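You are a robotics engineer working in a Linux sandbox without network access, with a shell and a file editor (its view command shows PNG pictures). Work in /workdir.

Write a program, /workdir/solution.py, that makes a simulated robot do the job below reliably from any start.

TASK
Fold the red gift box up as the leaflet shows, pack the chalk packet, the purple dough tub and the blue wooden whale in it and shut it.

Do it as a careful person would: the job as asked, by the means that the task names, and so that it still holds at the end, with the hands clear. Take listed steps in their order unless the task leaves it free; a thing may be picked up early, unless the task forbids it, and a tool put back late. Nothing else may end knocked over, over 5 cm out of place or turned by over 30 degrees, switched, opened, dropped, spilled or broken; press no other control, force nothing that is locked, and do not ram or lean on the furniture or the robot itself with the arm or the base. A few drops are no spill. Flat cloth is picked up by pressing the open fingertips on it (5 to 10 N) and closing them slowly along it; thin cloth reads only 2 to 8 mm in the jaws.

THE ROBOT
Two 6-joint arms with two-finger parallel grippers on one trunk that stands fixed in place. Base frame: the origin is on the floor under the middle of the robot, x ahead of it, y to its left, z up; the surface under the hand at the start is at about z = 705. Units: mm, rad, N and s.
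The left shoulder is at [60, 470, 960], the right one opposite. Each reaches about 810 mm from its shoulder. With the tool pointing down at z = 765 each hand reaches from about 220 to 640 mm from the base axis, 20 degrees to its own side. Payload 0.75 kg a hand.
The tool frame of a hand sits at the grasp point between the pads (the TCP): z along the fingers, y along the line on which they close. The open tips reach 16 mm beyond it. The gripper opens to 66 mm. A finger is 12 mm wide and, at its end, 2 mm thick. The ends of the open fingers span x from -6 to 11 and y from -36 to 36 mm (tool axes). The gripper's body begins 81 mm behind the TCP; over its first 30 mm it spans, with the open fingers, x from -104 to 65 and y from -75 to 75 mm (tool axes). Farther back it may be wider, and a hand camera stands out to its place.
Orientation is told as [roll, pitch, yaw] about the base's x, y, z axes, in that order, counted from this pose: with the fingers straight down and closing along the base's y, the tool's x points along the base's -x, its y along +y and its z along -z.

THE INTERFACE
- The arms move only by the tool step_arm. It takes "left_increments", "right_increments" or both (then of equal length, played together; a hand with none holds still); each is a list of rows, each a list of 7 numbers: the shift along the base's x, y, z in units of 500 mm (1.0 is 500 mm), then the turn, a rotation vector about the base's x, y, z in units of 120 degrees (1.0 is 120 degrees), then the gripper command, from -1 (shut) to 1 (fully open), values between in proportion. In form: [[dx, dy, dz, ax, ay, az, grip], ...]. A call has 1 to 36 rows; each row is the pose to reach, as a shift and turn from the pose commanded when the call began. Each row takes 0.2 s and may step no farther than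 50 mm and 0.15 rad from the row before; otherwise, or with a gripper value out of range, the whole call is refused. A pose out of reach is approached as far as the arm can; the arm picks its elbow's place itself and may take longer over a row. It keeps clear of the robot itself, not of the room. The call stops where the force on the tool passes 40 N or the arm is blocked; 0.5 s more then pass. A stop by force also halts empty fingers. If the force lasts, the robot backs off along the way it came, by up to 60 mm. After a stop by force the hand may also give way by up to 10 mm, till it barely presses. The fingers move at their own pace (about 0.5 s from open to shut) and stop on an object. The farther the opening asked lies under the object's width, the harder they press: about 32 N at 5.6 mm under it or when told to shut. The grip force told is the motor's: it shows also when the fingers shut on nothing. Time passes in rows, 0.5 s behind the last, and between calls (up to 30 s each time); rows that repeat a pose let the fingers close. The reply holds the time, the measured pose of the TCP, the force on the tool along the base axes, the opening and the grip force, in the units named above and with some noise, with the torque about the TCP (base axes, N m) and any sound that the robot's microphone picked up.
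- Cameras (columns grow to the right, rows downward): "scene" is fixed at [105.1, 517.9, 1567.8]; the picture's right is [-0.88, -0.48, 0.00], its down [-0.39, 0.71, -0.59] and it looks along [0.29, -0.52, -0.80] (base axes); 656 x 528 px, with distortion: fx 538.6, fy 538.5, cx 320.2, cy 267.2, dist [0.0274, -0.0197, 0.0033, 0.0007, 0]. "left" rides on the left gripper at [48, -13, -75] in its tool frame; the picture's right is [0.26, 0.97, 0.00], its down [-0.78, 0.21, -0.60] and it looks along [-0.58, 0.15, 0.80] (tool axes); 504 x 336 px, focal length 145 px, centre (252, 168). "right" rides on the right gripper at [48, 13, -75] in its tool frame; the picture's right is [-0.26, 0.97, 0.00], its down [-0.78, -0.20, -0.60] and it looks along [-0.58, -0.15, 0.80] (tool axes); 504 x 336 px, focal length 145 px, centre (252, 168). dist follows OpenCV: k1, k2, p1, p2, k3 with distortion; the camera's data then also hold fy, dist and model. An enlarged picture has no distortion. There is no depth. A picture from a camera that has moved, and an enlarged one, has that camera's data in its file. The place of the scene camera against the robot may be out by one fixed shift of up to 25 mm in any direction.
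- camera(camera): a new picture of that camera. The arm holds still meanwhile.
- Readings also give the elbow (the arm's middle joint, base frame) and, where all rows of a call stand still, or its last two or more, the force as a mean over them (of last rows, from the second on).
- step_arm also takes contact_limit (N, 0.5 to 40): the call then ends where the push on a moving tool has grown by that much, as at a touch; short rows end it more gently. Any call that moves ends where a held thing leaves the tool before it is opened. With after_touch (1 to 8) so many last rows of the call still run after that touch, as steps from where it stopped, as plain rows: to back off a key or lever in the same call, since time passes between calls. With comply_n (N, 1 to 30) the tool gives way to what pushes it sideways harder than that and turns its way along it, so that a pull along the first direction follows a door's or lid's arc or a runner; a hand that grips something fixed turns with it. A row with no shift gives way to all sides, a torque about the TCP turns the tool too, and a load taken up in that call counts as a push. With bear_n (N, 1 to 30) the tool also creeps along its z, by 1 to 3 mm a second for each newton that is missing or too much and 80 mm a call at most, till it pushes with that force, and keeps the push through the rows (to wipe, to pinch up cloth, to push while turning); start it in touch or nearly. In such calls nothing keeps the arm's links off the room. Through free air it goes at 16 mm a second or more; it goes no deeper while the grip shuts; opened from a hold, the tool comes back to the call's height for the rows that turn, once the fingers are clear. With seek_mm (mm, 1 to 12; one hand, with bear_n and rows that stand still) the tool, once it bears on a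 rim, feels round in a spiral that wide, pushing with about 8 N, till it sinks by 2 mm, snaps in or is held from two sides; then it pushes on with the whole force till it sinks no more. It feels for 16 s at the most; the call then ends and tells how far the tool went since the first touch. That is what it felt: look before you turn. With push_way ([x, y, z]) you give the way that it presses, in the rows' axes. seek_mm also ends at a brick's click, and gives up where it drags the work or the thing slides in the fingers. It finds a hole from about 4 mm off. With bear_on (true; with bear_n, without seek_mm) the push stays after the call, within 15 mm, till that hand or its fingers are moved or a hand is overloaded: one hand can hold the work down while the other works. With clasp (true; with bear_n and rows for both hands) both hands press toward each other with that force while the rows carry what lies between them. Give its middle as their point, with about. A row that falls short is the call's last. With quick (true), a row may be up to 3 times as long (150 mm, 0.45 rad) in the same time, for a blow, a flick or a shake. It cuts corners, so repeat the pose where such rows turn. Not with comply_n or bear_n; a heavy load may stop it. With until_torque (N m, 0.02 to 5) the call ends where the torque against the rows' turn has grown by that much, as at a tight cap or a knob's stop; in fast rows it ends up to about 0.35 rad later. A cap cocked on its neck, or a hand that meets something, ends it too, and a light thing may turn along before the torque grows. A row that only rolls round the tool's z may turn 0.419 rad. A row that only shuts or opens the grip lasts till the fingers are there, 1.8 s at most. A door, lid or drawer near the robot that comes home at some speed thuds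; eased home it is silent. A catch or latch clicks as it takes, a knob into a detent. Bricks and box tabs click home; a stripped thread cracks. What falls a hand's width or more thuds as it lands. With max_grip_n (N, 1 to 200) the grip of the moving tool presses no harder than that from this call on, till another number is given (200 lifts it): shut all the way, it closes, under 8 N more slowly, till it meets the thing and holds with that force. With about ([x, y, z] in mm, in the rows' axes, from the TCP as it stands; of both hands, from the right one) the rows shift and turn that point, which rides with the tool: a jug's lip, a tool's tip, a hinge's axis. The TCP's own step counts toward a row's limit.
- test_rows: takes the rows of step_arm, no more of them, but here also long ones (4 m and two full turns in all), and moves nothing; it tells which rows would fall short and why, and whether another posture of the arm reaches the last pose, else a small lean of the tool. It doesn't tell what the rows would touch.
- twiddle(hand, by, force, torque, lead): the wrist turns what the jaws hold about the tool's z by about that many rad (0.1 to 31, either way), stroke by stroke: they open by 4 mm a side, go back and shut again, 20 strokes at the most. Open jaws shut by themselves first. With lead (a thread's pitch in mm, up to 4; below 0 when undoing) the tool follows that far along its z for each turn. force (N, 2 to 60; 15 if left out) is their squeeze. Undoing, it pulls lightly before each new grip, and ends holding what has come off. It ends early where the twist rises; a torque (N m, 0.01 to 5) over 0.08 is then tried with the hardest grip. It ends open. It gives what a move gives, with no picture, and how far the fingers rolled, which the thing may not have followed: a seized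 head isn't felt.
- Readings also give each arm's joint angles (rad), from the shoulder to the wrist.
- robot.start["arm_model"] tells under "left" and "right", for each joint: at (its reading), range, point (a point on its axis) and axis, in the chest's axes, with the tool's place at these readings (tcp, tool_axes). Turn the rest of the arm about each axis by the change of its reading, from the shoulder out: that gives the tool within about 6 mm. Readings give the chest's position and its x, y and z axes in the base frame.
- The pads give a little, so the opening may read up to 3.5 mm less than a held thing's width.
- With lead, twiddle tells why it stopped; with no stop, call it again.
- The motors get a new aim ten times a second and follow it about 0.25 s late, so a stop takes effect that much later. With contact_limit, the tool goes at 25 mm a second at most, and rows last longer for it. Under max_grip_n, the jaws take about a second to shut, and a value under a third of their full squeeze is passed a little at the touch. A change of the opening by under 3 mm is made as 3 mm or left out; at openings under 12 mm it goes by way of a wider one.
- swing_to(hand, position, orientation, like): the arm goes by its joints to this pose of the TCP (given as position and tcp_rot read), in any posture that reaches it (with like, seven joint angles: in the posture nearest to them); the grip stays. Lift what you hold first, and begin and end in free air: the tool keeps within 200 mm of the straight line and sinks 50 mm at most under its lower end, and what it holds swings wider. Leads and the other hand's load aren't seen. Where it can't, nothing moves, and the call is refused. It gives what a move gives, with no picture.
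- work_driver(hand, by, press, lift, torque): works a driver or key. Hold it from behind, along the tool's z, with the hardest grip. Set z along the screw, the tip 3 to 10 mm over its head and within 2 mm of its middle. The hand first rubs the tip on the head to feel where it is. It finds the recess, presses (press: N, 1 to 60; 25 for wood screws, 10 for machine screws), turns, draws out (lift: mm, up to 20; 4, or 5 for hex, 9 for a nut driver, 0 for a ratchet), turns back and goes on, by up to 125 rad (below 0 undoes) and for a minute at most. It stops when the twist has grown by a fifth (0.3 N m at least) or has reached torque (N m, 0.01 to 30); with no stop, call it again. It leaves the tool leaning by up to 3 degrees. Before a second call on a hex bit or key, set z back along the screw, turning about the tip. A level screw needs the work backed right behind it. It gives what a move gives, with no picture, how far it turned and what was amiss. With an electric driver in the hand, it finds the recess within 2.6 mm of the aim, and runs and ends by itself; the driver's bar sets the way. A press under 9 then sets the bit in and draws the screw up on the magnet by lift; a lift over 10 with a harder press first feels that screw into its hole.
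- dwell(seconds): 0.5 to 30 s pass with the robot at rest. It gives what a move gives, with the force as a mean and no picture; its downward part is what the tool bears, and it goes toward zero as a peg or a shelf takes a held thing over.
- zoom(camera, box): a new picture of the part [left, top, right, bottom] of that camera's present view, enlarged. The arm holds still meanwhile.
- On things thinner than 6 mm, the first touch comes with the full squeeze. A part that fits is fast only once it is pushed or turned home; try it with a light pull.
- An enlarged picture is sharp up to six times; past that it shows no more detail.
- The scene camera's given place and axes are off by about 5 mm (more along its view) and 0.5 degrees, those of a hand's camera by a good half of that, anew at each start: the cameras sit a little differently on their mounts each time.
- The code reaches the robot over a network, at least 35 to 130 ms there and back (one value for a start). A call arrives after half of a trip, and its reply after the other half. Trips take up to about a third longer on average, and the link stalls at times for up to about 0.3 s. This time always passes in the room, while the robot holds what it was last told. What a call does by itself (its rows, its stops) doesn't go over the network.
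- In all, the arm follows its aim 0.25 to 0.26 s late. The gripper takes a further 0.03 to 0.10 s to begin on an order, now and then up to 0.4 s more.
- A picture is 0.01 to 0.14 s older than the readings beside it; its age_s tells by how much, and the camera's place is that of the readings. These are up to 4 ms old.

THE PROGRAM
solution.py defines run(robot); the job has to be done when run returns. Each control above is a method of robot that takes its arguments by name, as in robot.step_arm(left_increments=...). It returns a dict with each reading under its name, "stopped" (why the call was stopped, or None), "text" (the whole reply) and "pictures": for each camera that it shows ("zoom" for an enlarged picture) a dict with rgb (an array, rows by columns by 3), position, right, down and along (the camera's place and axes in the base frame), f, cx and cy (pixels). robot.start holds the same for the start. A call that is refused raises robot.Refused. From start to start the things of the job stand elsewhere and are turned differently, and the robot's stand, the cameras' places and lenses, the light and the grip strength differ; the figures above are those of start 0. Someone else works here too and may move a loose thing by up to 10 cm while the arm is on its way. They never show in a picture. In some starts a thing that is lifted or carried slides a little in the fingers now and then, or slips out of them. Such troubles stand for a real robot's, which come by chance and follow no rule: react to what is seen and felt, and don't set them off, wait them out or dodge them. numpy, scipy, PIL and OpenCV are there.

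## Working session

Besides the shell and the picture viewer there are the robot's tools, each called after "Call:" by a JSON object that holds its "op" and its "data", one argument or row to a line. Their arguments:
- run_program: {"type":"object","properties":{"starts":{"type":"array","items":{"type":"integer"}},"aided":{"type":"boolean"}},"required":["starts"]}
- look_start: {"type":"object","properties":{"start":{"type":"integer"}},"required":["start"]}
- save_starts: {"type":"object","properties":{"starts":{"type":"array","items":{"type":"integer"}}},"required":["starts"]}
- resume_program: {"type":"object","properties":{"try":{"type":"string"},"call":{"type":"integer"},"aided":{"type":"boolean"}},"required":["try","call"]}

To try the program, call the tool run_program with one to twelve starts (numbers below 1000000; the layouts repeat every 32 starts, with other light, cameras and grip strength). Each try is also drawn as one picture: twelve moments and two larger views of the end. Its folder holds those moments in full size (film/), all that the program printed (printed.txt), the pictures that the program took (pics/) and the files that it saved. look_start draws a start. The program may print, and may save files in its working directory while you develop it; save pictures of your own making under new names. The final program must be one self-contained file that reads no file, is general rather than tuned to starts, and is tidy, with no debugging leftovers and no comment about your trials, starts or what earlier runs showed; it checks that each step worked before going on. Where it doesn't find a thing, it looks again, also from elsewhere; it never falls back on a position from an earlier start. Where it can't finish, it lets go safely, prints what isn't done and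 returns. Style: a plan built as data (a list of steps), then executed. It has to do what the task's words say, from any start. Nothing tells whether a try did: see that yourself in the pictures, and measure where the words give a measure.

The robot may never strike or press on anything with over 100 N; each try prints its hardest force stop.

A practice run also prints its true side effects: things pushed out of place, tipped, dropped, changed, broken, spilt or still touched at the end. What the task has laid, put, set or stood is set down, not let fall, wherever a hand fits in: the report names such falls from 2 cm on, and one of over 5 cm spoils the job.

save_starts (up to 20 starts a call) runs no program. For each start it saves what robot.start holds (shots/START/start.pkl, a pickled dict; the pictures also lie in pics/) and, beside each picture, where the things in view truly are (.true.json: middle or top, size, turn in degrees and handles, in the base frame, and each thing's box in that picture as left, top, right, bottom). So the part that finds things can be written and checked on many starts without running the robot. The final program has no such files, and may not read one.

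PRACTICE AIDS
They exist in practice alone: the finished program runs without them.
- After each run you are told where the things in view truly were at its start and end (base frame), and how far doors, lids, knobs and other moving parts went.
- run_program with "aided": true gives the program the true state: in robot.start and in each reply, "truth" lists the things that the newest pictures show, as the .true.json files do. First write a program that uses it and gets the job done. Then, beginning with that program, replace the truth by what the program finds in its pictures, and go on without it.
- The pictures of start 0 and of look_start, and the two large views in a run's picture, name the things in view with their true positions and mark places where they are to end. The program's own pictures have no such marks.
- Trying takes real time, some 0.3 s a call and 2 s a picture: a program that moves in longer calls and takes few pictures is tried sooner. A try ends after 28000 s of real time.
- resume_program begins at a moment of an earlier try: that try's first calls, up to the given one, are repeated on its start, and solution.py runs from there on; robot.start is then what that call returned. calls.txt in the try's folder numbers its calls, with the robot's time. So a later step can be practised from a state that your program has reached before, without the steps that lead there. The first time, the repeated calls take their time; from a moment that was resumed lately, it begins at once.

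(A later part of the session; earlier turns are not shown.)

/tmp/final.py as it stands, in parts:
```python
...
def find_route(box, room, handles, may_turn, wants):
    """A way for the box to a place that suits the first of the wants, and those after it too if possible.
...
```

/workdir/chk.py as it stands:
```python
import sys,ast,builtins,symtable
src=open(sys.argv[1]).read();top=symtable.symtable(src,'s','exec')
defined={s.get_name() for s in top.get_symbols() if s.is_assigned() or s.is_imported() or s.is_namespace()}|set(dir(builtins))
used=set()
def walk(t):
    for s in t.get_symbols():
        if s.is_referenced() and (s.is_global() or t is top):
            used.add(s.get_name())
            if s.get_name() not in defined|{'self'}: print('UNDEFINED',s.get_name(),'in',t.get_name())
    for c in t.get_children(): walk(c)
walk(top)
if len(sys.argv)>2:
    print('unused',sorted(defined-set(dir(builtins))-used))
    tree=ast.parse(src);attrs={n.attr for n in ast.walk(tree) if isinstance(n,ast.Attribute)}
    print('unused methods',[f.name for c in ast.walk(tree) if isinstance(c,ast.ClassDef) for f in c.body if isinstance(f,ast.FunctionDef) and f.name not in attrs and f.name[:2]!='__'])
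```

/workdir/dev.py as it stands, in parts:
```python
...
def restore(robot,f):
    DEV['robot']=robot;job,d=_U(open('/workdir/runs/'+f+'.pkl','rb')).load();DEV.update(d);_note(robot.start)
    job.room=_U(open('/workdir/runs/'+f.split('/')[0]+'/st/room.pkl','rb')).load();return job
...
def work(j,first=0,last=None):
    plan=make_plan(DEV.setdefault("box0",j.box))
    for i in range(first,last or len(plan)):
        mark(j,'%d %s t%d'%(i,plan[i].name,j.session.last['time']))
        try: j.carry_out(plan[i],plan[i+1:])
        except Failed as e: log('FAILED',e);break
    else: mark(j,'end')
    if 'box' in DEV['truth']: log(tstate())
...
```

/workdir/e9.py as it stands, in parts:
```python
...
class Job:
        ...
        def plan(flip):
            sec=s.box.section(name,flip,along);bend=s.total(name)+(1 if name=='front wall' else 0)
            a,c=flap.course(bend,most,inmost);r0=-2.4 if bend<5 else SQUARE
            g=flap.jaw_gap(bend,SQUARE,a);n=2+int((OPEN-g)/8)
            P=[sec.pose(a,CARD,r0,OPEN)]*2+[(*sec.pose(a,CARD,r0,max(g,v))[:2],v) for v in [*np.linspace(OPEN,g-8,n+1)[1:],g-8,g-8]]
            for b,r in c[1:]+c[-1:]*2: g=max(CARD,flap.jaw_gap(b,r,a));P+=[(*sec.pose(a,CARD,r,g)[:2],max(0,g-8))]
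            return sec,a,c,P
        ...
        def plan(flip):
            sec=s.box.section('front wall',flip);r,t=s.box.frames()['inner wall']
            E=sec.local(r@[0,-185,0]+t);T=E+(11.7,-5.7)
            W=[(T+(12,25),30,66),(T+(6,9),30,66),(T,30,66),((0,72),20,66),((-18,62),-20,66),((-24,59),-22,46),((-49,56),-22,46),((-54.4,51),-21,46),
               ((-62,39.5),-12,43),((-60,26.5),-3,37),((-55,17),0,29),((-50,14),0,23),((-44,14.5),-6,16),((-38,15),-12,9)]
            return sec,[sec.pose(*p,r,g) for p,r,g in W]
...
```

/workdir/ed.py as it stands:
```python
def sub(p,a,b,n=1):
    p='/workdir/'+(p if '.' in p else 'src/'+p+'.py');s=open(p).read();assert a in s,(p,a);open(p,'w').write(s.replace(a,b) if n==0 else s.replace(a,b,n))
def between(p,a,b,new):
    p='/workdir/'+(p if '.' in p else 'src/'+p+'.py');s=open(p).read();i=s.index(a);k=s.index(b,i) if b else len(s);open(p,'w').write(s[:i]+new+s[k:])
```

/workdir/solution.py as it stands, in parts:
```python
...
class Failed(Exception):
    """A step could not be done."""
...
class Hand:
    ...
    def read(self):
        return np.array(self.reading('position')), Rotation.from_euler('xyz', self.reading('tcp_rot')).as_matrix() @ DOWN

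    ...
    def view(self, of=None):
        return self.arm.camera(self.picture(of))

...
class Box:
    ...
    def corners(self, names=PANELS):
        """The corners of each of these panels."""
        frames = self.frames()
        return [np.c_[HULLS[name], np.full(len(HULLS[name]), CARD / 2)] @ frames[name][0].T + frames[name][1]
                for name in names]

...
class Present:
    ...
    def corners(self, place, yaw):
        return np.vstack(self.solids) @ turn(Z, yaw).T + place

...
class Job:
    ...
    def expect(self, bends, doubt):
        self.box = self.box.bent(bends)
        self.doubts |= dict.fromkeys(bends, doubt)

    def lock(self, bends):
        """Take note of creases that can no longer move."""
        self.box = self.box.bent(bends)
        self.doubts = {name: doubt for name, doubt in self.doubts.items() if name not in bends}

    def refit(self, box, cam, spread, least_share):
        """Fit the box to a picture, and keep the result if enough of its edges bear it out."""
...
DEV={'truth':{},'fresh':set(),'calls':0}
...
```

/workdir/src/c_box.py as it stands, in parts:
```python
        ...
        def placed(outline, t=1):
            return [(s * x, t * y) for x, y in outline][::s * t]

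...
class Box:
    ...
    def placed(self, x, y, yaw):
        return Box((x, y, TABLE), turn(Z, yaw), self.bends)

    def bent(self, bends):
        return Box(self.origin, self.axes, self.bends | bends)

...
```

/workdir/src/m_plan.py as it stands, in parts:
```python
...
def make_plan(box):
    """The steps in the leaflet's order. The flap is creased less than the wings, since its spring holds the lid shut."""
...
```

```bash
cd /workdir && cat src/l_job.py dev.py r.py full.py mk.sh brief.sh lg.sh tr.sh x_trace.py x_rtrace.py
```

```text
# ---------------------------------------------------------------- the job

class Job:
    """The two hands, and what is known of the box, the presents and the room."""

    def __init__(self, robot):
        self.session = Session(robot)
        self.left, self.right = Hand(self.session, 'left'), Hand(self.session, 'right')
        self.box = self.room = None
        self.doubts = {}        # how far each bend may be off (degrees)
        self.places = {}        # where each present was last seen, and its yaw
        self.surveyed = False   # whether the box has been seen whole since it was last touched

    # ---- getting about

    @property
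    def safe_height(self):
        return max(TABLE + 50, self.box.top if self.box else 0) + 45

    def over(self, hand, pose):
        return hand.arm.pulled_in(raised(pose, max(0, self.safe_height - fingertips(pose)[2])))

    def approach(self, hand, pose):
        """Bring an empty hand to a pose from above."""
        if fingertips(hand.pose())[2] < self.safe_height - 10:
            hand.move(self.over(hand, hand.goal))
        if hand.gap < OPEN - 2:
            hand.move((None, None, OPEN), (None,), (None,), max_grip_n=200)
        hand.swing(self.over(hand, pose))
        if fingertips(pose)[2] < self.safe_height and hand.fly(hand.arm.pulled_in(pose)):
            raise Failed('the hand met something on its way down')

    def park(self, hand):
        spot = np.array([330, 1.1 * hand.arm.shoulder[1], TABLE + 320])
        if np.linalg.norm(hand.pose()[0] - spot) > 40:
            self.approach(hand, (spot, DOWN))

    def make_way_for(self, hand):
        self.park(self.right if hand is self.left else self.left)

    def look_at(self, hand, point, yaws, distance, least_lean=0):
        self.approach(hand, lookout(hand, point, yaws, distance, least_lean))

    # ---- keeping track of the box

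    def expect(self, bends, doubt):
        self.box = self.box.bent(bends)
        self.doubts |= dict.fromkeys(bends, doubt)

    def lock(self, bends):
        """Take note of creases that can no longer move."""
        self.box = self.box.bent(bends)
        self.doubts = {name: doubt for name, doubt in self.doubts.items() if name not in bends}

    def refit(self, box, cam, spread, least_share):
        """Fit the box to a picture, and keep the result if enough of its edges bear it out."""
        box, covariance, share = fit_box(box, cam, spread, self.doubts)
        if share > least_share:
            self.box = box
            left = np.maximum(2.5, 1.5 * np.sqrt(np.diag(covariance)[6:]))
            self.doubts = {name: min(doubt, new, 8) for (name, doubt), new in zip(self.doubts.items(), left)}
        return share > least_share

    def survey(self):
        """Find the box and its bends from high above it, looking wider and from elsewhere if need be."""
        fresh, yaws = [name for name, doubt in self.doubts.items() if doubt > 10], np.array([0, 180])
        for reach, turned, distance in ((40, 0, 420), (160, 0, 460), (260, 70, 460), (260, -70, 460)):
            cam = self.overview(reach, turned + yaws, distance)
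            box = locate_box(self.box, cam, reach, self.box.yaw + np.arange(-reach / 4, reach / 4 + 1, 5))[0]
            for name in fresh:
                box = fit_box(box, cam, [4, 4, 1, 0.2, 0.2, 1.5], {other: 3 for other in self.doubts if other != name})[0]
                box = box.bent({name: scan_bend(box, cam, name, self.doubts[name])})
            if self.refit(box, cam, [4, 4, 2, 0.3, 0.3, 1.5], 0.8 - reach / 1500):
                break
        else:
            raise Failed('the box is not to be seen')
        if any(self.doubts[name] > 5 for name in fresh):
            self.refit(self.box, self.overview(40, yaws + 60, 330), [4, 4, 2, 0.3, 0.3, 1.5], 0.7)
        self.box, self.surveyed = self.box.placed(*self.box.origin[:2], self.box.yaw), True

    def overview(self, reach, yaws, distance):
        corners = np.vstack(self.box.corners())
        middle = (corners.min(0) + corners.max(0)) / 2
        self.look_at(self.left, middle, self.box.yaw + yaws, distance)
        return self.left.view(corners + reach * np.sign(corners - middle) * (1, 1, 0))

    def tell_apart(self, cam, states, doubt):
        """Take the box to be in that one of some states which fits a picture best. Gives it, and the share of edges found."""
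        fits = []
        for bends in states:
            box = locate_box(self.box.bent(bends), cam, 60, self.box.yaw + np.arange(-15, 16, 5))[0]
            fits.append((*fit_box(box, cam, [4, 4, 2, 0.3, 0.3, 1.5], {}), bends))
        box, _, share, bends = max(fits, key=lambda fit: fit[2])
        self.box = box.placed(*box.origin[:2], box.yaw)
        self.expect(bends, doubt)
        return bends, share

    def look_before(self, hand, pose):
        """Look at the box from just above where the hand is going, so that the arm's errors cancel."""
        self.surveyed = False
        self.approach(hand, raised(pose, 110))
        if not self.refit(self.box, hand.view(), [3, 3, 2, 0.3, 0.3, 0.7], 0.65):
            raise Failed('the box is not where it was')

    # ---- keeping track of the presents

    def on_ground(self, place):
        """The point of the box's floor, the tray's floor or the table under a place."""
        return np.r_[place[:2], TABLE + (CARD if self.box.holds(place) else TRAY_FLOOR * self.room.in_tray(place))]

    def find(self, present):
        """Look for a present where it was last, then farther round, then in the box and in the tray."""
        last = self.places[present.name][0]
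        for point, reach, yaws in ((last, 110, (0, 180)), (last, 220, (90, -90)), (self.box.origin, 220, (45, -135)),
                                   (self.room.tray[0], 260, (45, -135))):
            hand, point = self.left if point[1] > 0 else self.right, self.on_ground(point)
            self.make_way_for(hand)
            self.look_at(hand, point, yaws, 200 + reach)
            cam = hand.view(point + block(*[(-reach - 40, reach + 40)] * 2, 0, 0))
            seen = present.find(cam, point, reach, self.room.is_open)
            if seen:
                self.places[present.name] = self.on_ground(seen[0]), seen[1]
                return
        raise Failed(f'the {present.name} is not to be seen')

    # ---- moving the box

    def take_wall(self, hand, pose, force):
        if hand.fly(jaws(shifted(pose, -55 * pose[1][:, 2]), 38), jaws(pose, 38), within=1.5):
            raise Failed('the hand met something on its way down')
        hand.move((None, None, 0), (None,), (None,), max_grip_n=force)
        if not 1 < hand.gap < 14:
            raise Failed('the hand has missed the wall')

    def leave_wall(self, hand):
        hand.move((None, None, 34), (None,), (None,))
        hand.move(shifted(hand.goal, -60 * hand.goal[1][:, 2]))

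    def handles(self, box):
        """Poses by which the box can be moved: holding a side that stands, or else pressing on its floor."""
        sides = [name for name in ('left side', 'right side') if box.bends[name] > 60]
        if not sides:
            return [Section(box.at(0, y), box.axes[:, axis], Z, flip).pose(0, CARD, 0, OPEN, 0)
                    for y, axis in ((40, 0), (40, 1)) for flip in (1, -1)]
        return [box.section(name, flip).pose(*(26 * toward(box.bends[name])[:2]), box.bends[name] - 90, 0, 0)
                for name in sides for flip in (1, -1)]

    def move_box(self, route):
        """Slide the box along the route, as far as one hold can take it."""
        hand = self.left
        tracks = list(zip(*[self.handles(self.box.placed(*place)) for place in route]))

        def range_of(index):
            eases = [float(ease_of(hand, self.room, *stacked(tracks[index][:n + 1]))) for n in range(len(route))]
            clear = self.box.distance(on_hand(BODY, *tracks[index][0][:2])).min() > 5
            return clear, sum(ease > 0.2 for ease in eases), eases[-1] if eases[-1] > 0.2 else eases[0]

        index = max(range(len(tracks)), key=range_of)
        count = max(2, range_of(index)[1])
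        self.look_before(hand, tracks[index][0])
        first = self.handles(self.box)[index]
        track = [shifted(pose, first[0] - tracks[index][0][0]) for pose in tracks[index][:count]]
        if first[2] == OPEN:
            plant(hand, first, 8)
            bear(hand, hand.path([first, *track, track[-1]], step=8), 12)
            hand.move(raised(jaws(hand.pose(), OPEN), 40))
        else:
            self.take_wall(hand, first, 20)
            hand.move(*[raised(pose, 1) for pose in track], (None,), step=12, swivel=0.06)
            self.leave_wall(hand)
        moved = self.box.placed(*route[count - 1])
        self.places |= {name: (moved.at(*self.box.local(place)), yaw + moved.yaw - self.box.yaw)
                        for name, (place, yaw) in self.places.items() if self.box.holds(place)}
        self.box = moved

    def make_room(self, step, later):
        """Move the box till the hands can do this step, and give the variant that they do most easily."""
        for moves in range(6):
            places = Places(self.box, self.room, False)
            eases = step.eases(self, places, [places.here])[:, 0]
            if max(eases) > 0.7 - 0.12 * moves:
                break
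            handles = self.handles(self.box)
            route = find_route(self.box, self.room, [{self.left: [pose]} for pose in handles], handles[0][2] < OPEN,
                               [partial(other.eases, self) for other in (step, *later[:7])])
            if len(route) < 2:
                break
            self.move_box(route)
            self.survey()
        if max(eases) < 0.05:
            raise Failed('there is no place where the hands can do it')
        return step.variants[int(np.argmax(eases))]

    # ---- getting to know the place

    def calibrate(self, hand, first, point, box, trust):
        pictures = [first]
        for pose in calibration_poses(hand.arm, point):
            if self.room is None or self.room.clearance(on_hand(np.vstack([FINGERS, BODY]), *pose)).min() > 15:
                hand.fly(pose)
                pictures.append(hand.picture())
        box, agreeing = calibrate(hand.arm, pictures, box, trust)
        hand.goal = (*hand.pose(), OPEN)
        return box, agreeing, pictures

    def find_blank(self):
        """Find the flat blank, and learn the left arm's errors from it. Gives the pictures taken."""
        for x, y, yaw in ((400, 280, 0), (400, 280, 180), (380, 100, 90), (380, 480, -90)):
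            point = np.array([x, y, TABLE])
            self.look_at(self.left, point, (yaw,), 460)
            first = self.left.picture()
            box, cover = locate_box(Box(point, np.eye(3)), self.left.arm.camera(first), 280, np.arange(0, 360, 6))
            if cover > 0.4:
                point = np.clip(box.origin, (350, 250, 0), (450, 400, TABLE))
                box, agreeing, pictures = self.calibrate(self.left, first, point, box, 40)
                if agreeing >= 4:
                    self.box = box
                    return pictures
        raise Failed('the flat box is not to be seen')

    def find_presents(self):
        """Find the tray and what lies in it. Gives the tray and the pictures taken."""
        hand, pictures, point = self.right, [], np.array([420, -150, TABLE + TRAY_FLOOR])
        for yaw, reach in ((90, 260), (90, 200), (-90, 260), (0, 260), (180, 260)):
            self.look_at(hand, point, (yaw,), 440)
            pictures.append(hand.picture(point + block((-reach, reach), (-reach, reach), 0, 0)))
            cam = hand.arm.camera(pictures[-1])
            tub = TUB.find(cam, point, reach)
            if tub and np.linalg.norm(tub[0] - point) < 40:
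                found = {present: present.find(cam, tub[0], 125) for present in (CHALK, TUB, WHALE)}
                if all(found.values()):
                    self.places = {present.name: place for present, place in found.items()}
                    return find_tray(cam, tub[0]), pictures
            point = tub[0] if tub else point
        raise Failed('the presents are not to be seen')

    def look_round(self):
        self.park(self.right)
        pictures = self.find_blank()
        for y, yaw in ((420, 0), (130, 0), (480, -90)):
            self.look_at(self.left, np.array([520, y, TABLE]), (yaw,), 440)
            pictures.append(self.left.picture())
        cams = [self.left.arm.camera(picture) for picture in pictures]
        self.survey()
        self.park(self.left)
        end = min((self.box.at(0, y) for y in (-110, 230)), key=lambda point: point[1])
        self.look_at(self.right, end, (90, -90), 420)
        pictures = self.calibrate(self.right, self.right.picture(), end, self.box, 5)[2]
        tray, more = self.find_presents()
        self.room = Room(cams + [self.right.arm.camera(picture) for picture in pictures + more], self.box, tray)
        self.park(self.right)

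    # ---- working through the plan

    def let_go(self):
        """Open both hands and lift them clear."""
        for hand in (self.left, self.right):
            if fingertips(hand.pose())[2] < self.safe_height - 10:
                if hand.gap > 25 and hand.squeeze > 4:
                    hand.touch(fingertips(hand.pose())[2] - TABLE)
                hand.move(jaws(hand.pose(), min(OPEN, hand.gap + 20)), (None,), (None,), max_grip_n=200)
                hand.move(self.over(hand, hand.goal))
        self.park(self.right)

    def carry_out(self, step, later):
        """Try a step till it is seen to be done."""
        tries, mishaps = 0, 0
        while True:
            if not self.surveyed:
                self.survey()
            if step.done(self) or tries >= step.tries and step.will_do(self):
                return
            if tries >= step.tries:
                raise Failed('it has not worked in several tries')
            try:
                variant = self.make_room(step, later)
                self.surveyed = False
                step.perform(self, variant)
                tries += 1
            except Failed:
                mishaps, self.surveyed = mishaps + 1, False
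                if mishaps > 4:
                    raise
                self.let_go()


# ---- development harness
import pickle, os, sys
np.set_printoptions(precision=1,suppress=True,linewidth=200)
_LOG=[]
def log(*a):
    if not _LOG: _LOG.append(open('log.txt','w'))
    print(*a,file=_LOG[0],flush=True)
class _P(pickle.Pickler):
    def persistent_id(s,o):
        if isinstance(o,type) and o.__module__==Session.__module__: return o.__name__
        if o is DEV.get('robot',0): return 'ROBOT'
class _U(pickle.Unpickler):
    def persistent_load(s,n): return DEV['robot'] if n=='ROBOT' else globals()[n]
DEV={'truth':{},'fresh':set(),'calls':0}
def _note(r):
    if r.get('truth'): DEV['fresh']=set()
    for t in r.get('truth',[]) or []:
        k=t['name'].replace('red gift box','').strip() or 'box';DEV['truth'][k]=t;DEV['fresh'].add(k)
_call0=Session.call
def _call(s,name,**kw):
    DEV['calls']+=1
    r=_call0(s,name,**kw);_note(r)
    if 'left_position' in r:
        s.last={k:v for k,v in r.items() if k not in('pictures','truth')}
        extra=[l for l in r['text'].split('\n') if not re.match(r'(time|(left|right)(_position|_tcp_rot|_ft_force|_wrist_torque|_finger_gap|_gripper_force|_joint|_elbow|_mean force| joints)|chest|stopped|truth|stops so far)',l) and l.strip()]
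        st=r['stopped'] and r['stopped'].replace('the force on the tool ','').split('(the read')[0].replace('the commanded pose is now the measured one','C=M').replace('(left hand): ','').replace('stopped in ','')
        if extra or (st and 'as much as' not in st): log('  call',DEV['calls'],name,st,extra or '')
    return r
Session.call=_call
def mark(job,tag=''):
    os.makedirs('st',exist_ok=True)
    if job.room is not None and job.room.clear.dtype!='f4': job.room.clear=job.room.clear.astype('f4')
    room,job.room=job.room,None
    if room is not None and not os.path.exists('st/room.pkl'): _P(open('st/room.pkl','wb')).dump(room)
    _P(open('st/%d.pkl'%DEV['calls'],'wb')).dump((job,{k:v for k,v in DEV.items() if k!='robot'}));job.room=room;log('== mark',DEV['calls'],tag)
def restore(robot,f):
    DEV['robot']=robot;job,d=_U(open('/workdir/runs/'+f+'.pkl','rb')).load();DEV.update(d);_note(robot.start)
    job.room=_U(open('/workdir/runs/'+f.split('/')[0]+'/st/room.pkl','rb')).load();return job
def begin(robot): DEV['robot']=robot;_note(robot.start)
def truebox():
    truth=DEV['truth'];b=truth['box'];c=np.array(b['centre'])
    M={'back wall':(0,76.6),'front wall':(0,-76.6),'right side':(91.5,0),'left side':(-91.5,0)}
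    F={'lid':(0,127.6),'lid flap':(0,270.7),'right lid wing':(87,199.3),'left lid wing':(-87,199.3)}
    if all(abs(truth[k]['now'])<2 for k in('lid','back wall') if k in truth): M.update(F)
    A=[(0,0)];B=[c[:2]]
    for k,v in M.items():
        if k in DEV['fresh']: A+=[v];B+=[truth[k]['pivot'][:2]]
    A=np.array(A)@[1,1j];B=np.array(B)@[1,1j]
    r=np.sum((B-B.mean())*np.conj(A-A.mean()))+5000*np.exp(1j*np.radians(b['yaw']));r/=abs(r);t=B.mean()-r*A.mean()
    return Box([t.real,t.imag,705],turn(Z,np.degrees(np.angle(r))),{k:truth[k]['now'] for k in PANELS if k in truth})
def short(k): return ''.join(w[0] for w in k.split())
def tstate():
    T=DEV['truth'];b=T['box']
    return ' '.join('%s=%.0f'%(short(k),t['now']) for k,t in sorted(T.items()) if k in PANELS and k in DEV['fresh'] and abs(t['now'])>0.9)+' @%d,%d,%d y%d t%d'%(*b['centre'],b['yaw'],b['tilt'])+('' if 'box' in DEV['fresh'] else ' STALE')
_fit0=fit_box
def fit_box(*a):
    r=_fit0(*a);DEV['share']=r[2];return r
_refit0=Job.refit
def _refit(j,box,cam,spread,least):
    before=dict(j.doubts);prior=j.box;ok=_refit0(j,box,cam,spread,least);kind='S' if spread[0]>3 else 'l'
    os.makedirs('looks',exist_ok=True);T=truebox() if 'box' in DEV['truth'] else None
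    pickle.dump(dict(cam={k:v for k,v in cam.items() if k!='red'},truth=T and T.__dict__,fresh=set(DEV['fresh']),prior=prior.__dict__,doubts=before,kind=kind,got=j.box.__dict__),open('looks/%03d.pkl'%DEV['calls'],'wb'))
    b=j.box;out=[]
    for k in PANELS:
        t=T.bends[k] if T and k in DEV['fresh'] else None
        if before.get(k,0)>6.5 or t is not None and abs(t-b.bends[k])>5: out.append('%s=%.0f/%s'%(short(k),b.bends[k],'?' if t is None else '%.0f'%t))
    log(' ',kind,DEV['calls'],'%.2f'%DEV['share'],'' if ok else 'REJECT','%d,%d/%d'%(*b.origin[:2],b.yaw),T and (b.origin-T.origin).round().astype(int),*out,('TILT %d'%DEV['truth']['box']['tilt'] if T and DEV['truth']['box']['tilt']>2 else ''))
    return ok
Job.refit=_refit
_room0=Job.make_room
def _room(j,step,later):
    try: v=_room0(j,step,later)
    except Failed as e: log(' ROOM',e);raise
    P=Places(j.box,j.room,False);log(' try',v,'ease %.1f'%step.eases(j,P,[P.here]).max(),*(np.round(step.course(j.box)[1])[[0,-1],0] if isinstance(step,Crease) else ()));return v
Job.make_room=_room
_move0=Job.move_box
def _move(j,route): log(' move',route[0].round(),route[-1].round(),len(route));_move0(j,route)
Job.move_box=_move
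_go0=Job.let_go
def _go(j): log(' MISHAP',DEV['calls'],sys.exc_info()[1]);_go0(j)
Job.let_go=_go
def work(j,first=0,last=None):
    plan=make_plan(DEV.setdefault("box0",j.box))
    for i in range(first,last or len(plan)):
        mark(j,'%d %s t%d'%(i,plan[i].name,j.session.last['time']))
        try: j.carry_out(plan[i],plan[i+1:])
        except Failed as e: log('FAILED',e);break
    else: mark(j,'end')
    if 'box' in DEV['truth']: log(tstate())
_choose0=Pack.choose
def _choose(s,j):
    r=_choose0(s,j);z=r[1][1][:,2];log(' carry',r[0].name,'lean %.0f roll %.0f'%(np.degrees(np.arcsin(z[0])),np.degrees(np.arcsin(z[1]))),r[2].round(),r[3].round());return r
Pack.choose=_choose
_pf0=Present.find
def _pf(s,cam,centre,reach,allowed=None):
    r=_pf0(s,cam,centre,reach,allowed);t=DEV['truth'].get(s.name) if s.name in DEV['fresh'] else None
    if reach>30 or not r: log('  f',DEV['calls'],short(s.name),reach,r and (r[0][:2].round(),round(r[1])),t and ((np.array(t['centre'])-(r[0] if r else 0)).round(),round(t['yaw']),round(t['tilt'])))
    return r
Present.find=_pf
_insp0=Shut.inspect
def _insp(s,j):
    global fit_box
    keep,got=fit_box,[]
    def spy(box,cam,*a): r=keep(box,cam,*a);got.append((r[2],cam));return r
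    prior=j.box;fit_box=spy
    try: _insp0(s,j)
    finally: fit_box=keep
    T=truebox() if 'box' in DEV['truth'] else None;os.makedirs('looks',exist_ok=True)
    pickle.dump(dict(cam={k:v for k,v in got[0][1].items() if k!='red'},truth=T and T.__dict__,prior=prior.__dict__,got=j.box.__dict__,kind='I'),open('looks/I%03d.pkl'%DEV['calls'],'wb'))
    log(' inspect',DEV['calls'],*['%.2f'%g[0] for g in got],s.shut,T and tstate())
Shut.inspect=_insp
_tell0=Job.tell_apart
def _tell(s,cam,states,doubt):
    r=_tell0(s,cam,states,doubt);log(' told',states.index(r[0]),'%.2f'%r[1],'box' in DEV['truth'] and tstate());return r
Job.tell_apart=_tell
def run(robot):
    j=restore(robot,'104_start21/st/298')
    N='front wall','wall top','inner wall','left front ear','right front ear'
    trace(j,N);work(j,7,8)
def run(robot):
    begin(robot);j=Job(robot)
    try: j.look_round()
    except Failed as e: log('FAILED',e);return
    work(j)
    j.let_go();j.park(j.left)
#!/bin/bash
cd /workdir; cat src/[a-x]_*.py dev.py "$@" > solution.py; python3 -m py_compile solution.py
python3 chk.py solution.py
#!/bin/bash
# brief.sh RUN [from] : one line a step, with the panel's estimate/truth after each look
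python3 - "$@" <<'P'
import sys,glob,re
for d in sorted(glob.glob('/workdir/runs/%s*'%sys.argv[1])):
    print('####',d.split('/')[-1]);out=[];key=None;first=int(sys.argv[2]) if len(sys.argv)>2 else 0;on=first==0
    for l in open(d+'/log.txt'):
        l=re.sub(r' +',' ',l.strip())
        m=re.match(r'== mark (\d+) (\d+) (.*) t(\d+)',l)
        if m:
            on=int(m[2])>=first;name=m[3].replace('fold the ','');key=''.join(w[0] for w in name.split());keys=[key]+(['iw'] if key=='wt' else [])
            if m[3].startswith('roll') or m[3].startswith('click'): keys=['fw','wt','iw']
            if on: out.append('\n%s@%s %s:'%(m[2],m[1],key[:5]))
        elif not on or key is None:
            if on and ('FAIL' in l or 'REJ' in l): out.append(l[:60])
        elif re.match(r'[Sl] \d',l):
            t=l.split();v=[x.split('=')[1] if len(keys)==1 else x for x in t if x.split('=')[0] in keys]
            if 'REJECT' in l: out.append('REJ'+t[0]+t[2])
            elif t[0]=='S': out.append(','.join(v) or '.')
            if 'TILT' in l: out.append('TILT')
        elif l.startswith('try'): out.append('|'+re.sub(r'try (.*) ease (\S+).*',r'e\2',l))
        elif l.startswith('move'): out.append('>'+','.join(re.findall(r'-?\d+',l.split('] [')[1])[:3]))
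        elif l.startswith('call'):
            out.append('~' if 'left the tool' in l else '['+re.sub(r'call (\d+) \w+ (None )?',r'\1 ',l).replace('passed its limit at ','')[:70]+']')
        elif l.startswith('f '): out.append('f' if 'None' not in l.split('(')[0] else 'f-')
        elif l.startswith('carry'): out.append(' '.join(l.split()[1:6]))
        elif l.startswith('== mark'): out.append('\n'+l[8:])
        elif re.match(r'\d+ s[tw] tips',l): pass
        elif 'None' not in l: out.append('{'+l[:170]+'}')
    print(' '.join(out).replace(' \n','\n').strip())
    p=[l for l in open(d+'/printed.txt').read().splitlines() if l.strip()]
    if p: print('PRINTED',p[-3:])
P
#!/bin/bash
# lg.sh [grep -v pattern] : the last run's log, condensed
R=$(ls -d /workdir/runs/* | tail -1); echo $R; sed 's/  */ /g; s/\[ /[/g; s/ \]/]/g' $R/log.txt | grep -Ev "${1:-^ (S|l|try) }" | cut -c1-${2:-200}; grep -v '^$' $R/printed.txt | tail -5 | cut -c1-200
#!/bin/bash
# tr.sh : trace of the last run, without repeated states
R=$(ls -d /workdir/runs/* | tail -1)
sed 's/  */ /g; s/\[ /[/g; s/ \]/]/g; s/ st tips//; s/F \[[^]]*\] //' $R/log.txt | grep -Ev "${1:-^ (l|try) }" | awk '{k=$0; sub(/.*sq [0-9]* /,"",k); sub(/@.*/,"",k); if(k!=p || /STOP/) print; p=k}' | cut -c1-130
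def trace(j,names,section=None,pics=False):
    base=Session.call
    def call(s,name,**kw):
        r=base(s,name,**kw)
        if name in('step_arm','swing_to') and DEV.get('trace',1):
            h=j.left
            if fingertips(h.pose())[2]>705+70: return r
            sec=section or j.box.section('front wall');T=DEV['truth'];b=T['box']
            p,R=h.pose();tip=sec.local(fingertips((p,R)))
            log(' ',DEV['calls'],name[:2],'tips',tip.round(),'gap %.0f sq %.0f'%(h.gap,h.squeeze),'F',np.round(h.reading('ft_force')),' '.join('%s=%.0f'%(short(k),T[k]['now']) for k in names if k in DEV['fresh']),'@%d,%d,%d t%d'%(*b['centre'],b['tilt']),'STOP'*bool(r['stopped']))
            if pics: base(s,'camera',camera='scene')
        return r
    Session.call=call
_perf0=RollIn.perform
def _perf(s,j,v):
    base=Session.call
    trace(j,('front wall','wall top','inner wall','left front ear','right front ear'))
    try: _perf0(s,j,v)
    finally: Session.call=base
RollIn.perform=_perf
```

```bash
cd /workdir && cat > r.py <<'E'
def run(robot):
    j=restore(robot,'107_start21/st/329')
    work(j,8,12)
E
./mk.sh x_trace.py x_rtrace.py r.py; ls runs | tail -3; nproc; free -g | head -2
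```

```text
105_start21
106_start21
107_start21
2
               total        used        free      shared  buff/cache   available
Mem:               3           0           3           0           0           3
```

Call:
{"op": "resume_program", "data": {
  "try": "107_start21",
  "call": 329,
  "aided": true
}}

```text
start 21: the program ran to its end; ended at 931 s after 98 calls; force stops 0; side effects: none; picture: runs/108_start21/film.png
truly, at the start (base frame, mm): red gift box middle [464.0, 389.0, 706.0], turned 176.0 degrees; chalk packet middle [569.0, -102.0, 720.0], turned -81.0 degrees; red gift box inside top [464.0, 388.0, 708.0], turned 176.0 degrees; purple dough tub middle [484.0, -118.0, 725.0], turned -86.0 degrees; blue wooden whale middle [400.0, -109.0, 720.0], turned -94.0 degrees; tray of presents middle [483.0, -108.0, 712.0], turned -86.0 degrees; red gift box lid middle [451.0, 191.0, 706.0], turned to 0.0 degrees (shut 90.0, open 0.0); red gift box right lid wing middle [344.0, 195.0, 706.0], turned to 0.0 degrees (shut 90.0, open 0.0); red gift box back wall middle [457.0, 287.0, 706.0], turned to -0.0 degrees (shut 90.0, open 0.0); red gift box lid flap middle [444.0, 98.0, 706.0], turned to 0.0 degrees (shut 90.0, open 0.0); red gift box right back ear middle [341.0, 296.0, 706.0], turned to 0.0 degrees (shut 90.0, open 0.0); red gift box left lid wing middle [557.0, 180.0, 706.0], turned to 0.0 degrees (shut 90.0, open 0.0); red gift box left back ear middle [574.0, 280.0, 706.0], turned to 0.0 degrees (shut 90.0, open 0.0); red gift box right side middle [348.0, 397.0, 706.0], turned to 0.0 degrees (shut 90.0, open 0.0); middle birch drawer middle [481.0, -178.0, 591.0], slid to 0.0 (shut 0.0, open 304.0); blue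 cylinder block middle [708.0, -93.0, 724.0], turned -73.0 degrees
truly, at the end (base frame, mm): red gift box middle [484.0, 329.0, 706.0], turned 177.0 degrees; chalk packet middle [569.0, -102.0, 720.0], turned -81.0 degrees; red gift box inside top [484.0, 327.0, 708.0], turned 177.0 degrees; purple dough tub middle [484.0, -118.0, 725.0], turned -86.0 degrees; blue wooden whale middle [400.0, -109.0, 720.0], turned -94.0 degrees; red gift box right back ear middle [415.0, 254.0, 733.0], turned to 78.3 degrees (shut 90.0, open 0.0); red gift box left back ear middle [544.0, 242.0, 733.0], turned to 70.9 degrees (shut 90.0, open 0.0); red gift box wall top middle [488.0, 402.0, 758.0], turned to 79.4 degrees (shut 90.0, open 0.0); red gift box back wall middle [478.0, 227.0, 706.0], turned to 0.0 degrees (shut 90.0, open 0.0); red gift box right side middle [392.0, 334.0, 732.0], turned to 88.7 degrees (shut 90.0, open 0.0); red gift box left side middle [576.0, 323.0, 732.0], turned to 88.7 degrees (shut 90.0, open 0.0); red gift box lid middle [472.0, 130.0, 706.0], turned to -0.0 degrees (shut 90.0, open 0.0); red gift box inner wall middle [488.0, 398.0, 734.0], turned to 99.6 degrees (shut 90.0, open 0.0); red gift box front wall middle [489.0, 405.0, 732.0], turned to 89.5 degrees (shut 90.0, open 0.0); red gift box right front ear middle [426.0, 406.0, 733.0], turned to 89.6 degrees (shut 90.0, open 0.0); red gift box right lid wing middle [366.0, 133.0, 707.0], turned to 0.1 degrees (shut 90.0, open 0.0)
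truly, parts that move: red gift box lid turns from 90 (shut) to 0 (open) degrees: 0 at the start, 0 to 0 on the way, -0 at the end; red gift box right lid wing turns from 90 (shut) to 0 (open) degrees: 0 at the start, 0 to 0.1 on the way, 0.1 at the end; red gift box back wall turns from 90 (shut) to 0 (open) degrees: -0 at the start, -1.2 to 1 on the way, 0 at the end; red gift box lid flap turns from 90 (shut) to 0 (open) degrees: 0 at the start, 0 to 0 on the way, 0 at the end; red gift box right back ear turns from 90 (shut) to 0 (open) degrees: 0 at the start, 0 to 79.1 on the way, 78.3 at the end; red gift box left lid wing turns from 90 (shut) to 0 (open) degrees: 0 at the start, 0 to 0.2 on the way, 0.2 at the end; red gift box left back ear turns from 90 (shut) to 0 (open) degrees: 0 at the start, 0 to 71.6 on the way, 70.9 at the end; red gift box right side turns from 90 (shut) to 0 (open) degrees: 0 at the start, 0 to 92.1 on the way, 88.7 at the end
```

```bash
cd /workdir && ./tr.sh; grep -n "def sub" -A8 ed.py
```

```text
== mark 329 8 fold the front wall t665
 S 343 0.97 492,368/178 [17 2 0] fw=21/? iw=32/38 
 S 358 0.95 492,358/177 [17 2 0] fw=38/38 wt=56/49 iw=27/33 
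 S 372 0.98 491,343/177 [17 2 0] fw=49/53 wt=68/42 iw=11/33 lfe=69/79 
== mark 372 9 fold the left side t775
 S 390 0.96 495,343/177 [17 2 1] wt=72/42 iw=6/33 ls=87/85 lfe=63/83 lbe=69/71 
== mark 390 10 fold the right side t833
 S 404 0.96 504,342/176 [17 2 1] wt=73/42 iw=6/33 rs=83/83 rfe=86/82 rbe=76/78 lfe=61/83 
== mark 404 11 roll the front wall over the ears and click it home t889
 411 [30. 53.] gap 66 sq 1 fw=52 wt=62 iw=47 lfe=83 rfe=82 @487,340,706 t0 
 412 [3. 41.] gap 66 sq 0 fw=77 wt=65 iw=52 lfe=88 rfe=104 @488,338,706 t0 
 413 [-23. 17.] gap 27 sq 1 fw=89 wt=89 iw=68 lfe=90 rfe=90 @486,327,706 t0 
 415 [-19. 18.] gap 11 sq 14 fw=90 wt=69 iw=110 lfe=90 rfe=90 @486,324,706 t0 
 416 [-17. 18.] gap 10 sq 13 fw=90 wt=72 iw=108 lfe=90 rfe=90 @485,326,707 t0 
 417 [-13. 20.] gap 9 sq 22 fw=90 wt=72 iw=109 lfe=90 rfe=90 @483,330,708 t1 
 418 [-13. 20.] gap 9 sq 23 fw=90 wt=71 iw=109 lfe=90 rfe=90 @483,330,708 t1 
 419 [-11. 18.] gap 8 sq 21 fw=90 wt=69 iw=111 lfe=90 rfe=90 @484,333,708 t0 
 call 421 step_arm None ['heard: click, click']
 421 [-12. 1.] gap 9 sq 12 fw=90 wt=80 iw=100 lfe=90 rfe=90 @483,332,707 t1 
 422 [-11. 1.] gap 66 sq 0 fw=90 wt=79 iw=100 lfe=90 rfe=90 @484,329,706 t0 
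 S 427 0.99 500,329/176 [17 1 0] 
== mark 427 end
fw=90 iw=100 lbe=71 ls=89 rbe=78 rfe=90 rs=89 wt=79 @484,329,706 y177 t0
1:def sub(p,a,b,n=1):
2-    p='/workdir/'+(p if '.' in p else 'src/'+p+'.py');s=open(p).read();assert a in s,(p,a);open(p,'w').write(s.replace(a,b) if n==0 else s.replace(a,b,n))
3-def between(p,a,b,new):
4-    p='/workdir/'+(p if '.' in p else 'src/'+p+'.py');s=open(p).read();i=s.index(a);k=s.index(b,i) if b else len(s);open(p,'w').write(s[:i]+new+s[k:])
```

```bash
cd /workdir && python3 - <<'E'
from ed import sub
sub('l_job',"""        if not self.refit(self.box, hand.view(), [3, 3, 2, 0.3, 0.3, 0.7], 0.65):
            raise Failed('the box is not where it was')
""","""        cam = hand.view()
        if not self.refit(self.box, cam, [3, 3, 2, 0.3, 0.3, 0.7], 0.65):
            self.doubts = dict.fromkeys(self.doubts, 10)
            if not self.refit(self.box, cam, [5, 5, 2, 0.3, 0.3, 1.5], 0.5):
                raise Failed('the box is not where it was')
""")
sub('i_skills',"""        job.expect({'inner wall': job.box.bends['inner wall']}, 4)
""","""        job.lock({'inner wall': 36})
""")
E
./brief.sh 102_start13 | cut -c1-400; cat > rm.py <<'E'
import sys,pickle
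exec(open('solution.py').read())
class U(pickle.Unpickler):
    def persistent_load(s,n): return None if n=='ROBOT' else globals()[n]
def load(f):
    run=f.split('/')[0]
    j,d=U(open('runs/'+f+'.pkl','rb')).load();j.room=U(open('runs/'+run+'/st/room.pkl','rb')).load();DEV.update(d);return j
def roomimg(j,box=None):
    h=(j.room.clear<=0).sum(2)*7
    im=cv2.applyColorMap(np.clip(h,0,255).astype('u1'),cv2.COLORMAP_JET);im[h==0]=255
    im=cv2.resize(im,None,fx=3,fy=3,interpolation=0)
    for c in (box or j.box).corners():
        cv2.polylines(im,[(((c-j.room.corner)[:,1::-1])/7*3).astype('i4')],True,(0,0,200),1)
    return im[::-1,::-1].copy()
if __name__=='__main__':
    ims=[roomimg(load(f))[100:500] for f in sys.argv[1:]]
    cv2.imwrite('rm.png',np.hstack(ims))
E
./mk.sh r.py; ls runs/102_start13/st runs/102_start13/film; python3 rm.py 102_start13/st/133
```

```text
#### 102_start13
0@71 ls: >489,513,168 . |e0.9 ~ 25/24 22/24 |e1.0 37/40 |e1.0 85/85
1@133 rs: >528,476,183 . |e0.8 ~ 23/26 >522,472,-177 . |e0.8 53/53 >513,471,-13 . |e1.1 [224 row 13 40 N] 51/53 |e1.1 93/93
2@246 lfe: >504,475,-2 . >517,448,-8 . |e1.1 83/81
3@291 rfe: |e1.3 [292 stopped 40 N] {MISHAP 296 the robot refused a move (row 1 steps farther than a row can; nothing moved)} 5/-34 |e1.3 REJS0.26 REJS0.60 20/-3 |e1.5 REJl0.64 {MISHAP 329 the box is not where it was} 21/-3 |e1.8 REJl0.62 {MISHAP 335 the box is not where it was} . |e1.8 REJl0.62 {MISHAP 341 the box is not where it was} . |e1.8 REJl0.62 {FAILED the box is not where it was} {lbe=-5 
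runs/102_start13/film:
00_0s.png
01_27s.png
02_51s.png
03_79s.png
04_104s.png
05_137s.png
06_172s.png
07_248s.png
08_314s.png
09_393s.png
10_527s.png
11_644s.png

runs/102_start13/st:
133.pkl
246.pkl
291.pkl
71.pkl
room.pkl
```

View /workdir/rm.png

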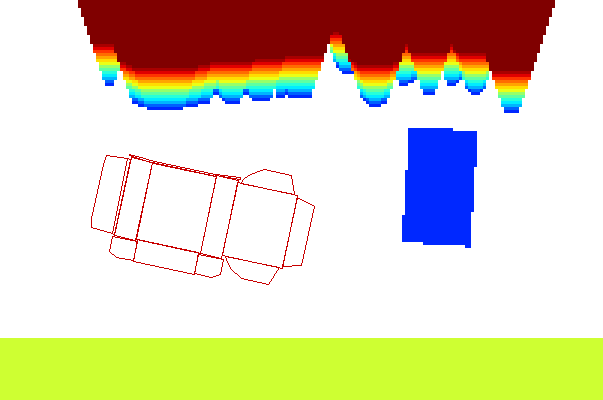

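View /workdir/runs/102_start13/film/07_248s.png

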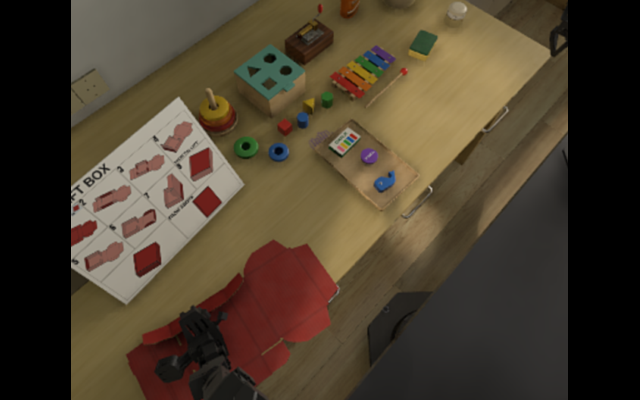

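```bash
cd /workdir && sed -n '/mark 133/,/mark 246/p' runs/102_start13/log.txt | sed 's/  */ /g' | cut -c1-160; grep -n "side effects\|stacker" -r runs/102_start13/*.txt | cut -c1-300 | head; sed -n '185,215p' runs/102_start13/calls.txt | cut -c1-150 | head -40
```

```text
== mark 133 1 fold the right side t258
 move [488. 496. 168.] [528. 476. 183.] 3
 l 136 0.99 488,496/168 [8 7 0] 
 S 149 0.99 536,472/-176 [ 7 7 -1] 
 try 1 ease 0.8 0.0 60.0
 l 152 0.98 535,470/-176 [ 6 4 -1] 
 call 162 step_arm row 3 the held thing left the tool; C=M 
 S 167 0.99 542,472/-176 [ 8 7 -1] rs=23/26 rfe=2/0 rbe=1/0 
 move [ 542. 472. -177.] [ 522. 472. -177.] 2
 l 170 1.00 541,472/-176 [6 8 1] 
 S 183 0.99 521,473/-176 [ 8 7 -1] 
 try 1 ease 0.8 22.0 88.0
 l 186 1.00 520,470/-176 [7 4 0] 
 S 199 0.99 533,470/-177 [ 8 7 -1] rs=53/53 rfe=-1/0 rbe=1/0 
 move [ 533. 471. -178.] [513. 471. -13.] 19
 l 202 0.80 526,470/-177 [ 0 7 -3] 
 S 217 0.97 503,468/-14 [ 5 6 -1] 
 try -1 ease 1.1 51.0 160.0
 l 220 0.98 503,468/-14 [5 6 0] 
 call 224 step_arm row 13 passed its limit at 40 N 
 S 231 0.98 484,476/-16 [ 5 6 -1] rs=51/53 rfe=-1/0 rbe=-1/0 
 try -1 ease 1.1 51.0 160.0
 l 234 0.99 484,476/-16 [5 6 0] rfe=-1/0 
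 S 246 0.97 483,475/-16 [ 5 6 -2] rs=93/93 rfe=-1/-34 rbe=12/-34 
== mark 246 2 fold the left front ear t509
185 334.2 s dwell
186 334.4 s camera
187 336.5 s step_arm
188 337.5 s step_arm
189 338.5 s step_arm
190 340.7 s step_arm
191 342.0 s step_arm
192 348.8 s step_arm
193 354.4 s step_arm
194 356.6 s step_arm
195 357.9 s step_arm
196 358.7 s step_arm
197 360.7 s swing_to
198 361.8 s dwell
199 361.9 s zoom
200 364.8 s swing_to
201 365.9 s dwell
202 366.0 s camera
203 368.2 s step_arm
204 369.2 s step_arm
205 370.2 s step_arm
206 371.2 s step_arm
207 372.2 s step_arm
208 373.4 s step_arm
209 381.3 s step_arm
210 389.1 s step_arm
211 390.7 s step_arm
212 391.9 s step_arm
213 393.2 s step_arm
214 394.4 s step_arm
215 396.6 s swing_to
```

```bash
cd /workdir && cat > t1.py <<'E'
exec(open('rm.py').read().split("if __name__")[0])
j=load('102_start13/st/133');plan=make_plan(DEV['box0'])
j.box=j.box.placed(533,471,-178).bent({'right side':53})
handles=j.handles(j.box)
route=find_route(j.box,j.room,[{j.left:[p]} for p in handles],True,[partial(o.eases,j) for o in plan[1:9]])
print(route.round(),j.room.front)
im=roomimg(j)
for r in route[::2]:
    im=np.minimum(im,roomimg(j,j.box.placed(*r)))
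cv2.imwrite('rm.png',im[100:500])
E
python3 t1.py; python3 - <<'E'
import cv2,numpy as np
d='/workdir/runs/102_start13/film/'
cv2.imwrite('/workdir/f.png',np.hstack([cv2.imread(d+n)[:,70:570] for n in('09_393s.png','10_527s.png')]))
E
```

```text
[[ 533.  471. -178.]
 [ 513.  491.  167.]
 [ 513.  511.  152.]
 [ 513.  531.  152.]
 [ 513.  551.  152.]
 [ 513.  571.  152.]
 [ 533.  591.  137.]
 [ 553.  611.  122.]
 [ 553.  611.  107.]
 [ 553.  611.   92.]
 [ 553.  611.   77.]
 [ 553.  611.   62.]
 [ 533.  591.   47.]
 [ 533.  571.   32.]
 [ 513.  551.   17.]
 [ 513.  531.    2.]
 [ 513.  511.  -13.]
 [ 513.  491.  -13.]
 [ 513.  471.  -13.]] 384.3483353153936
```

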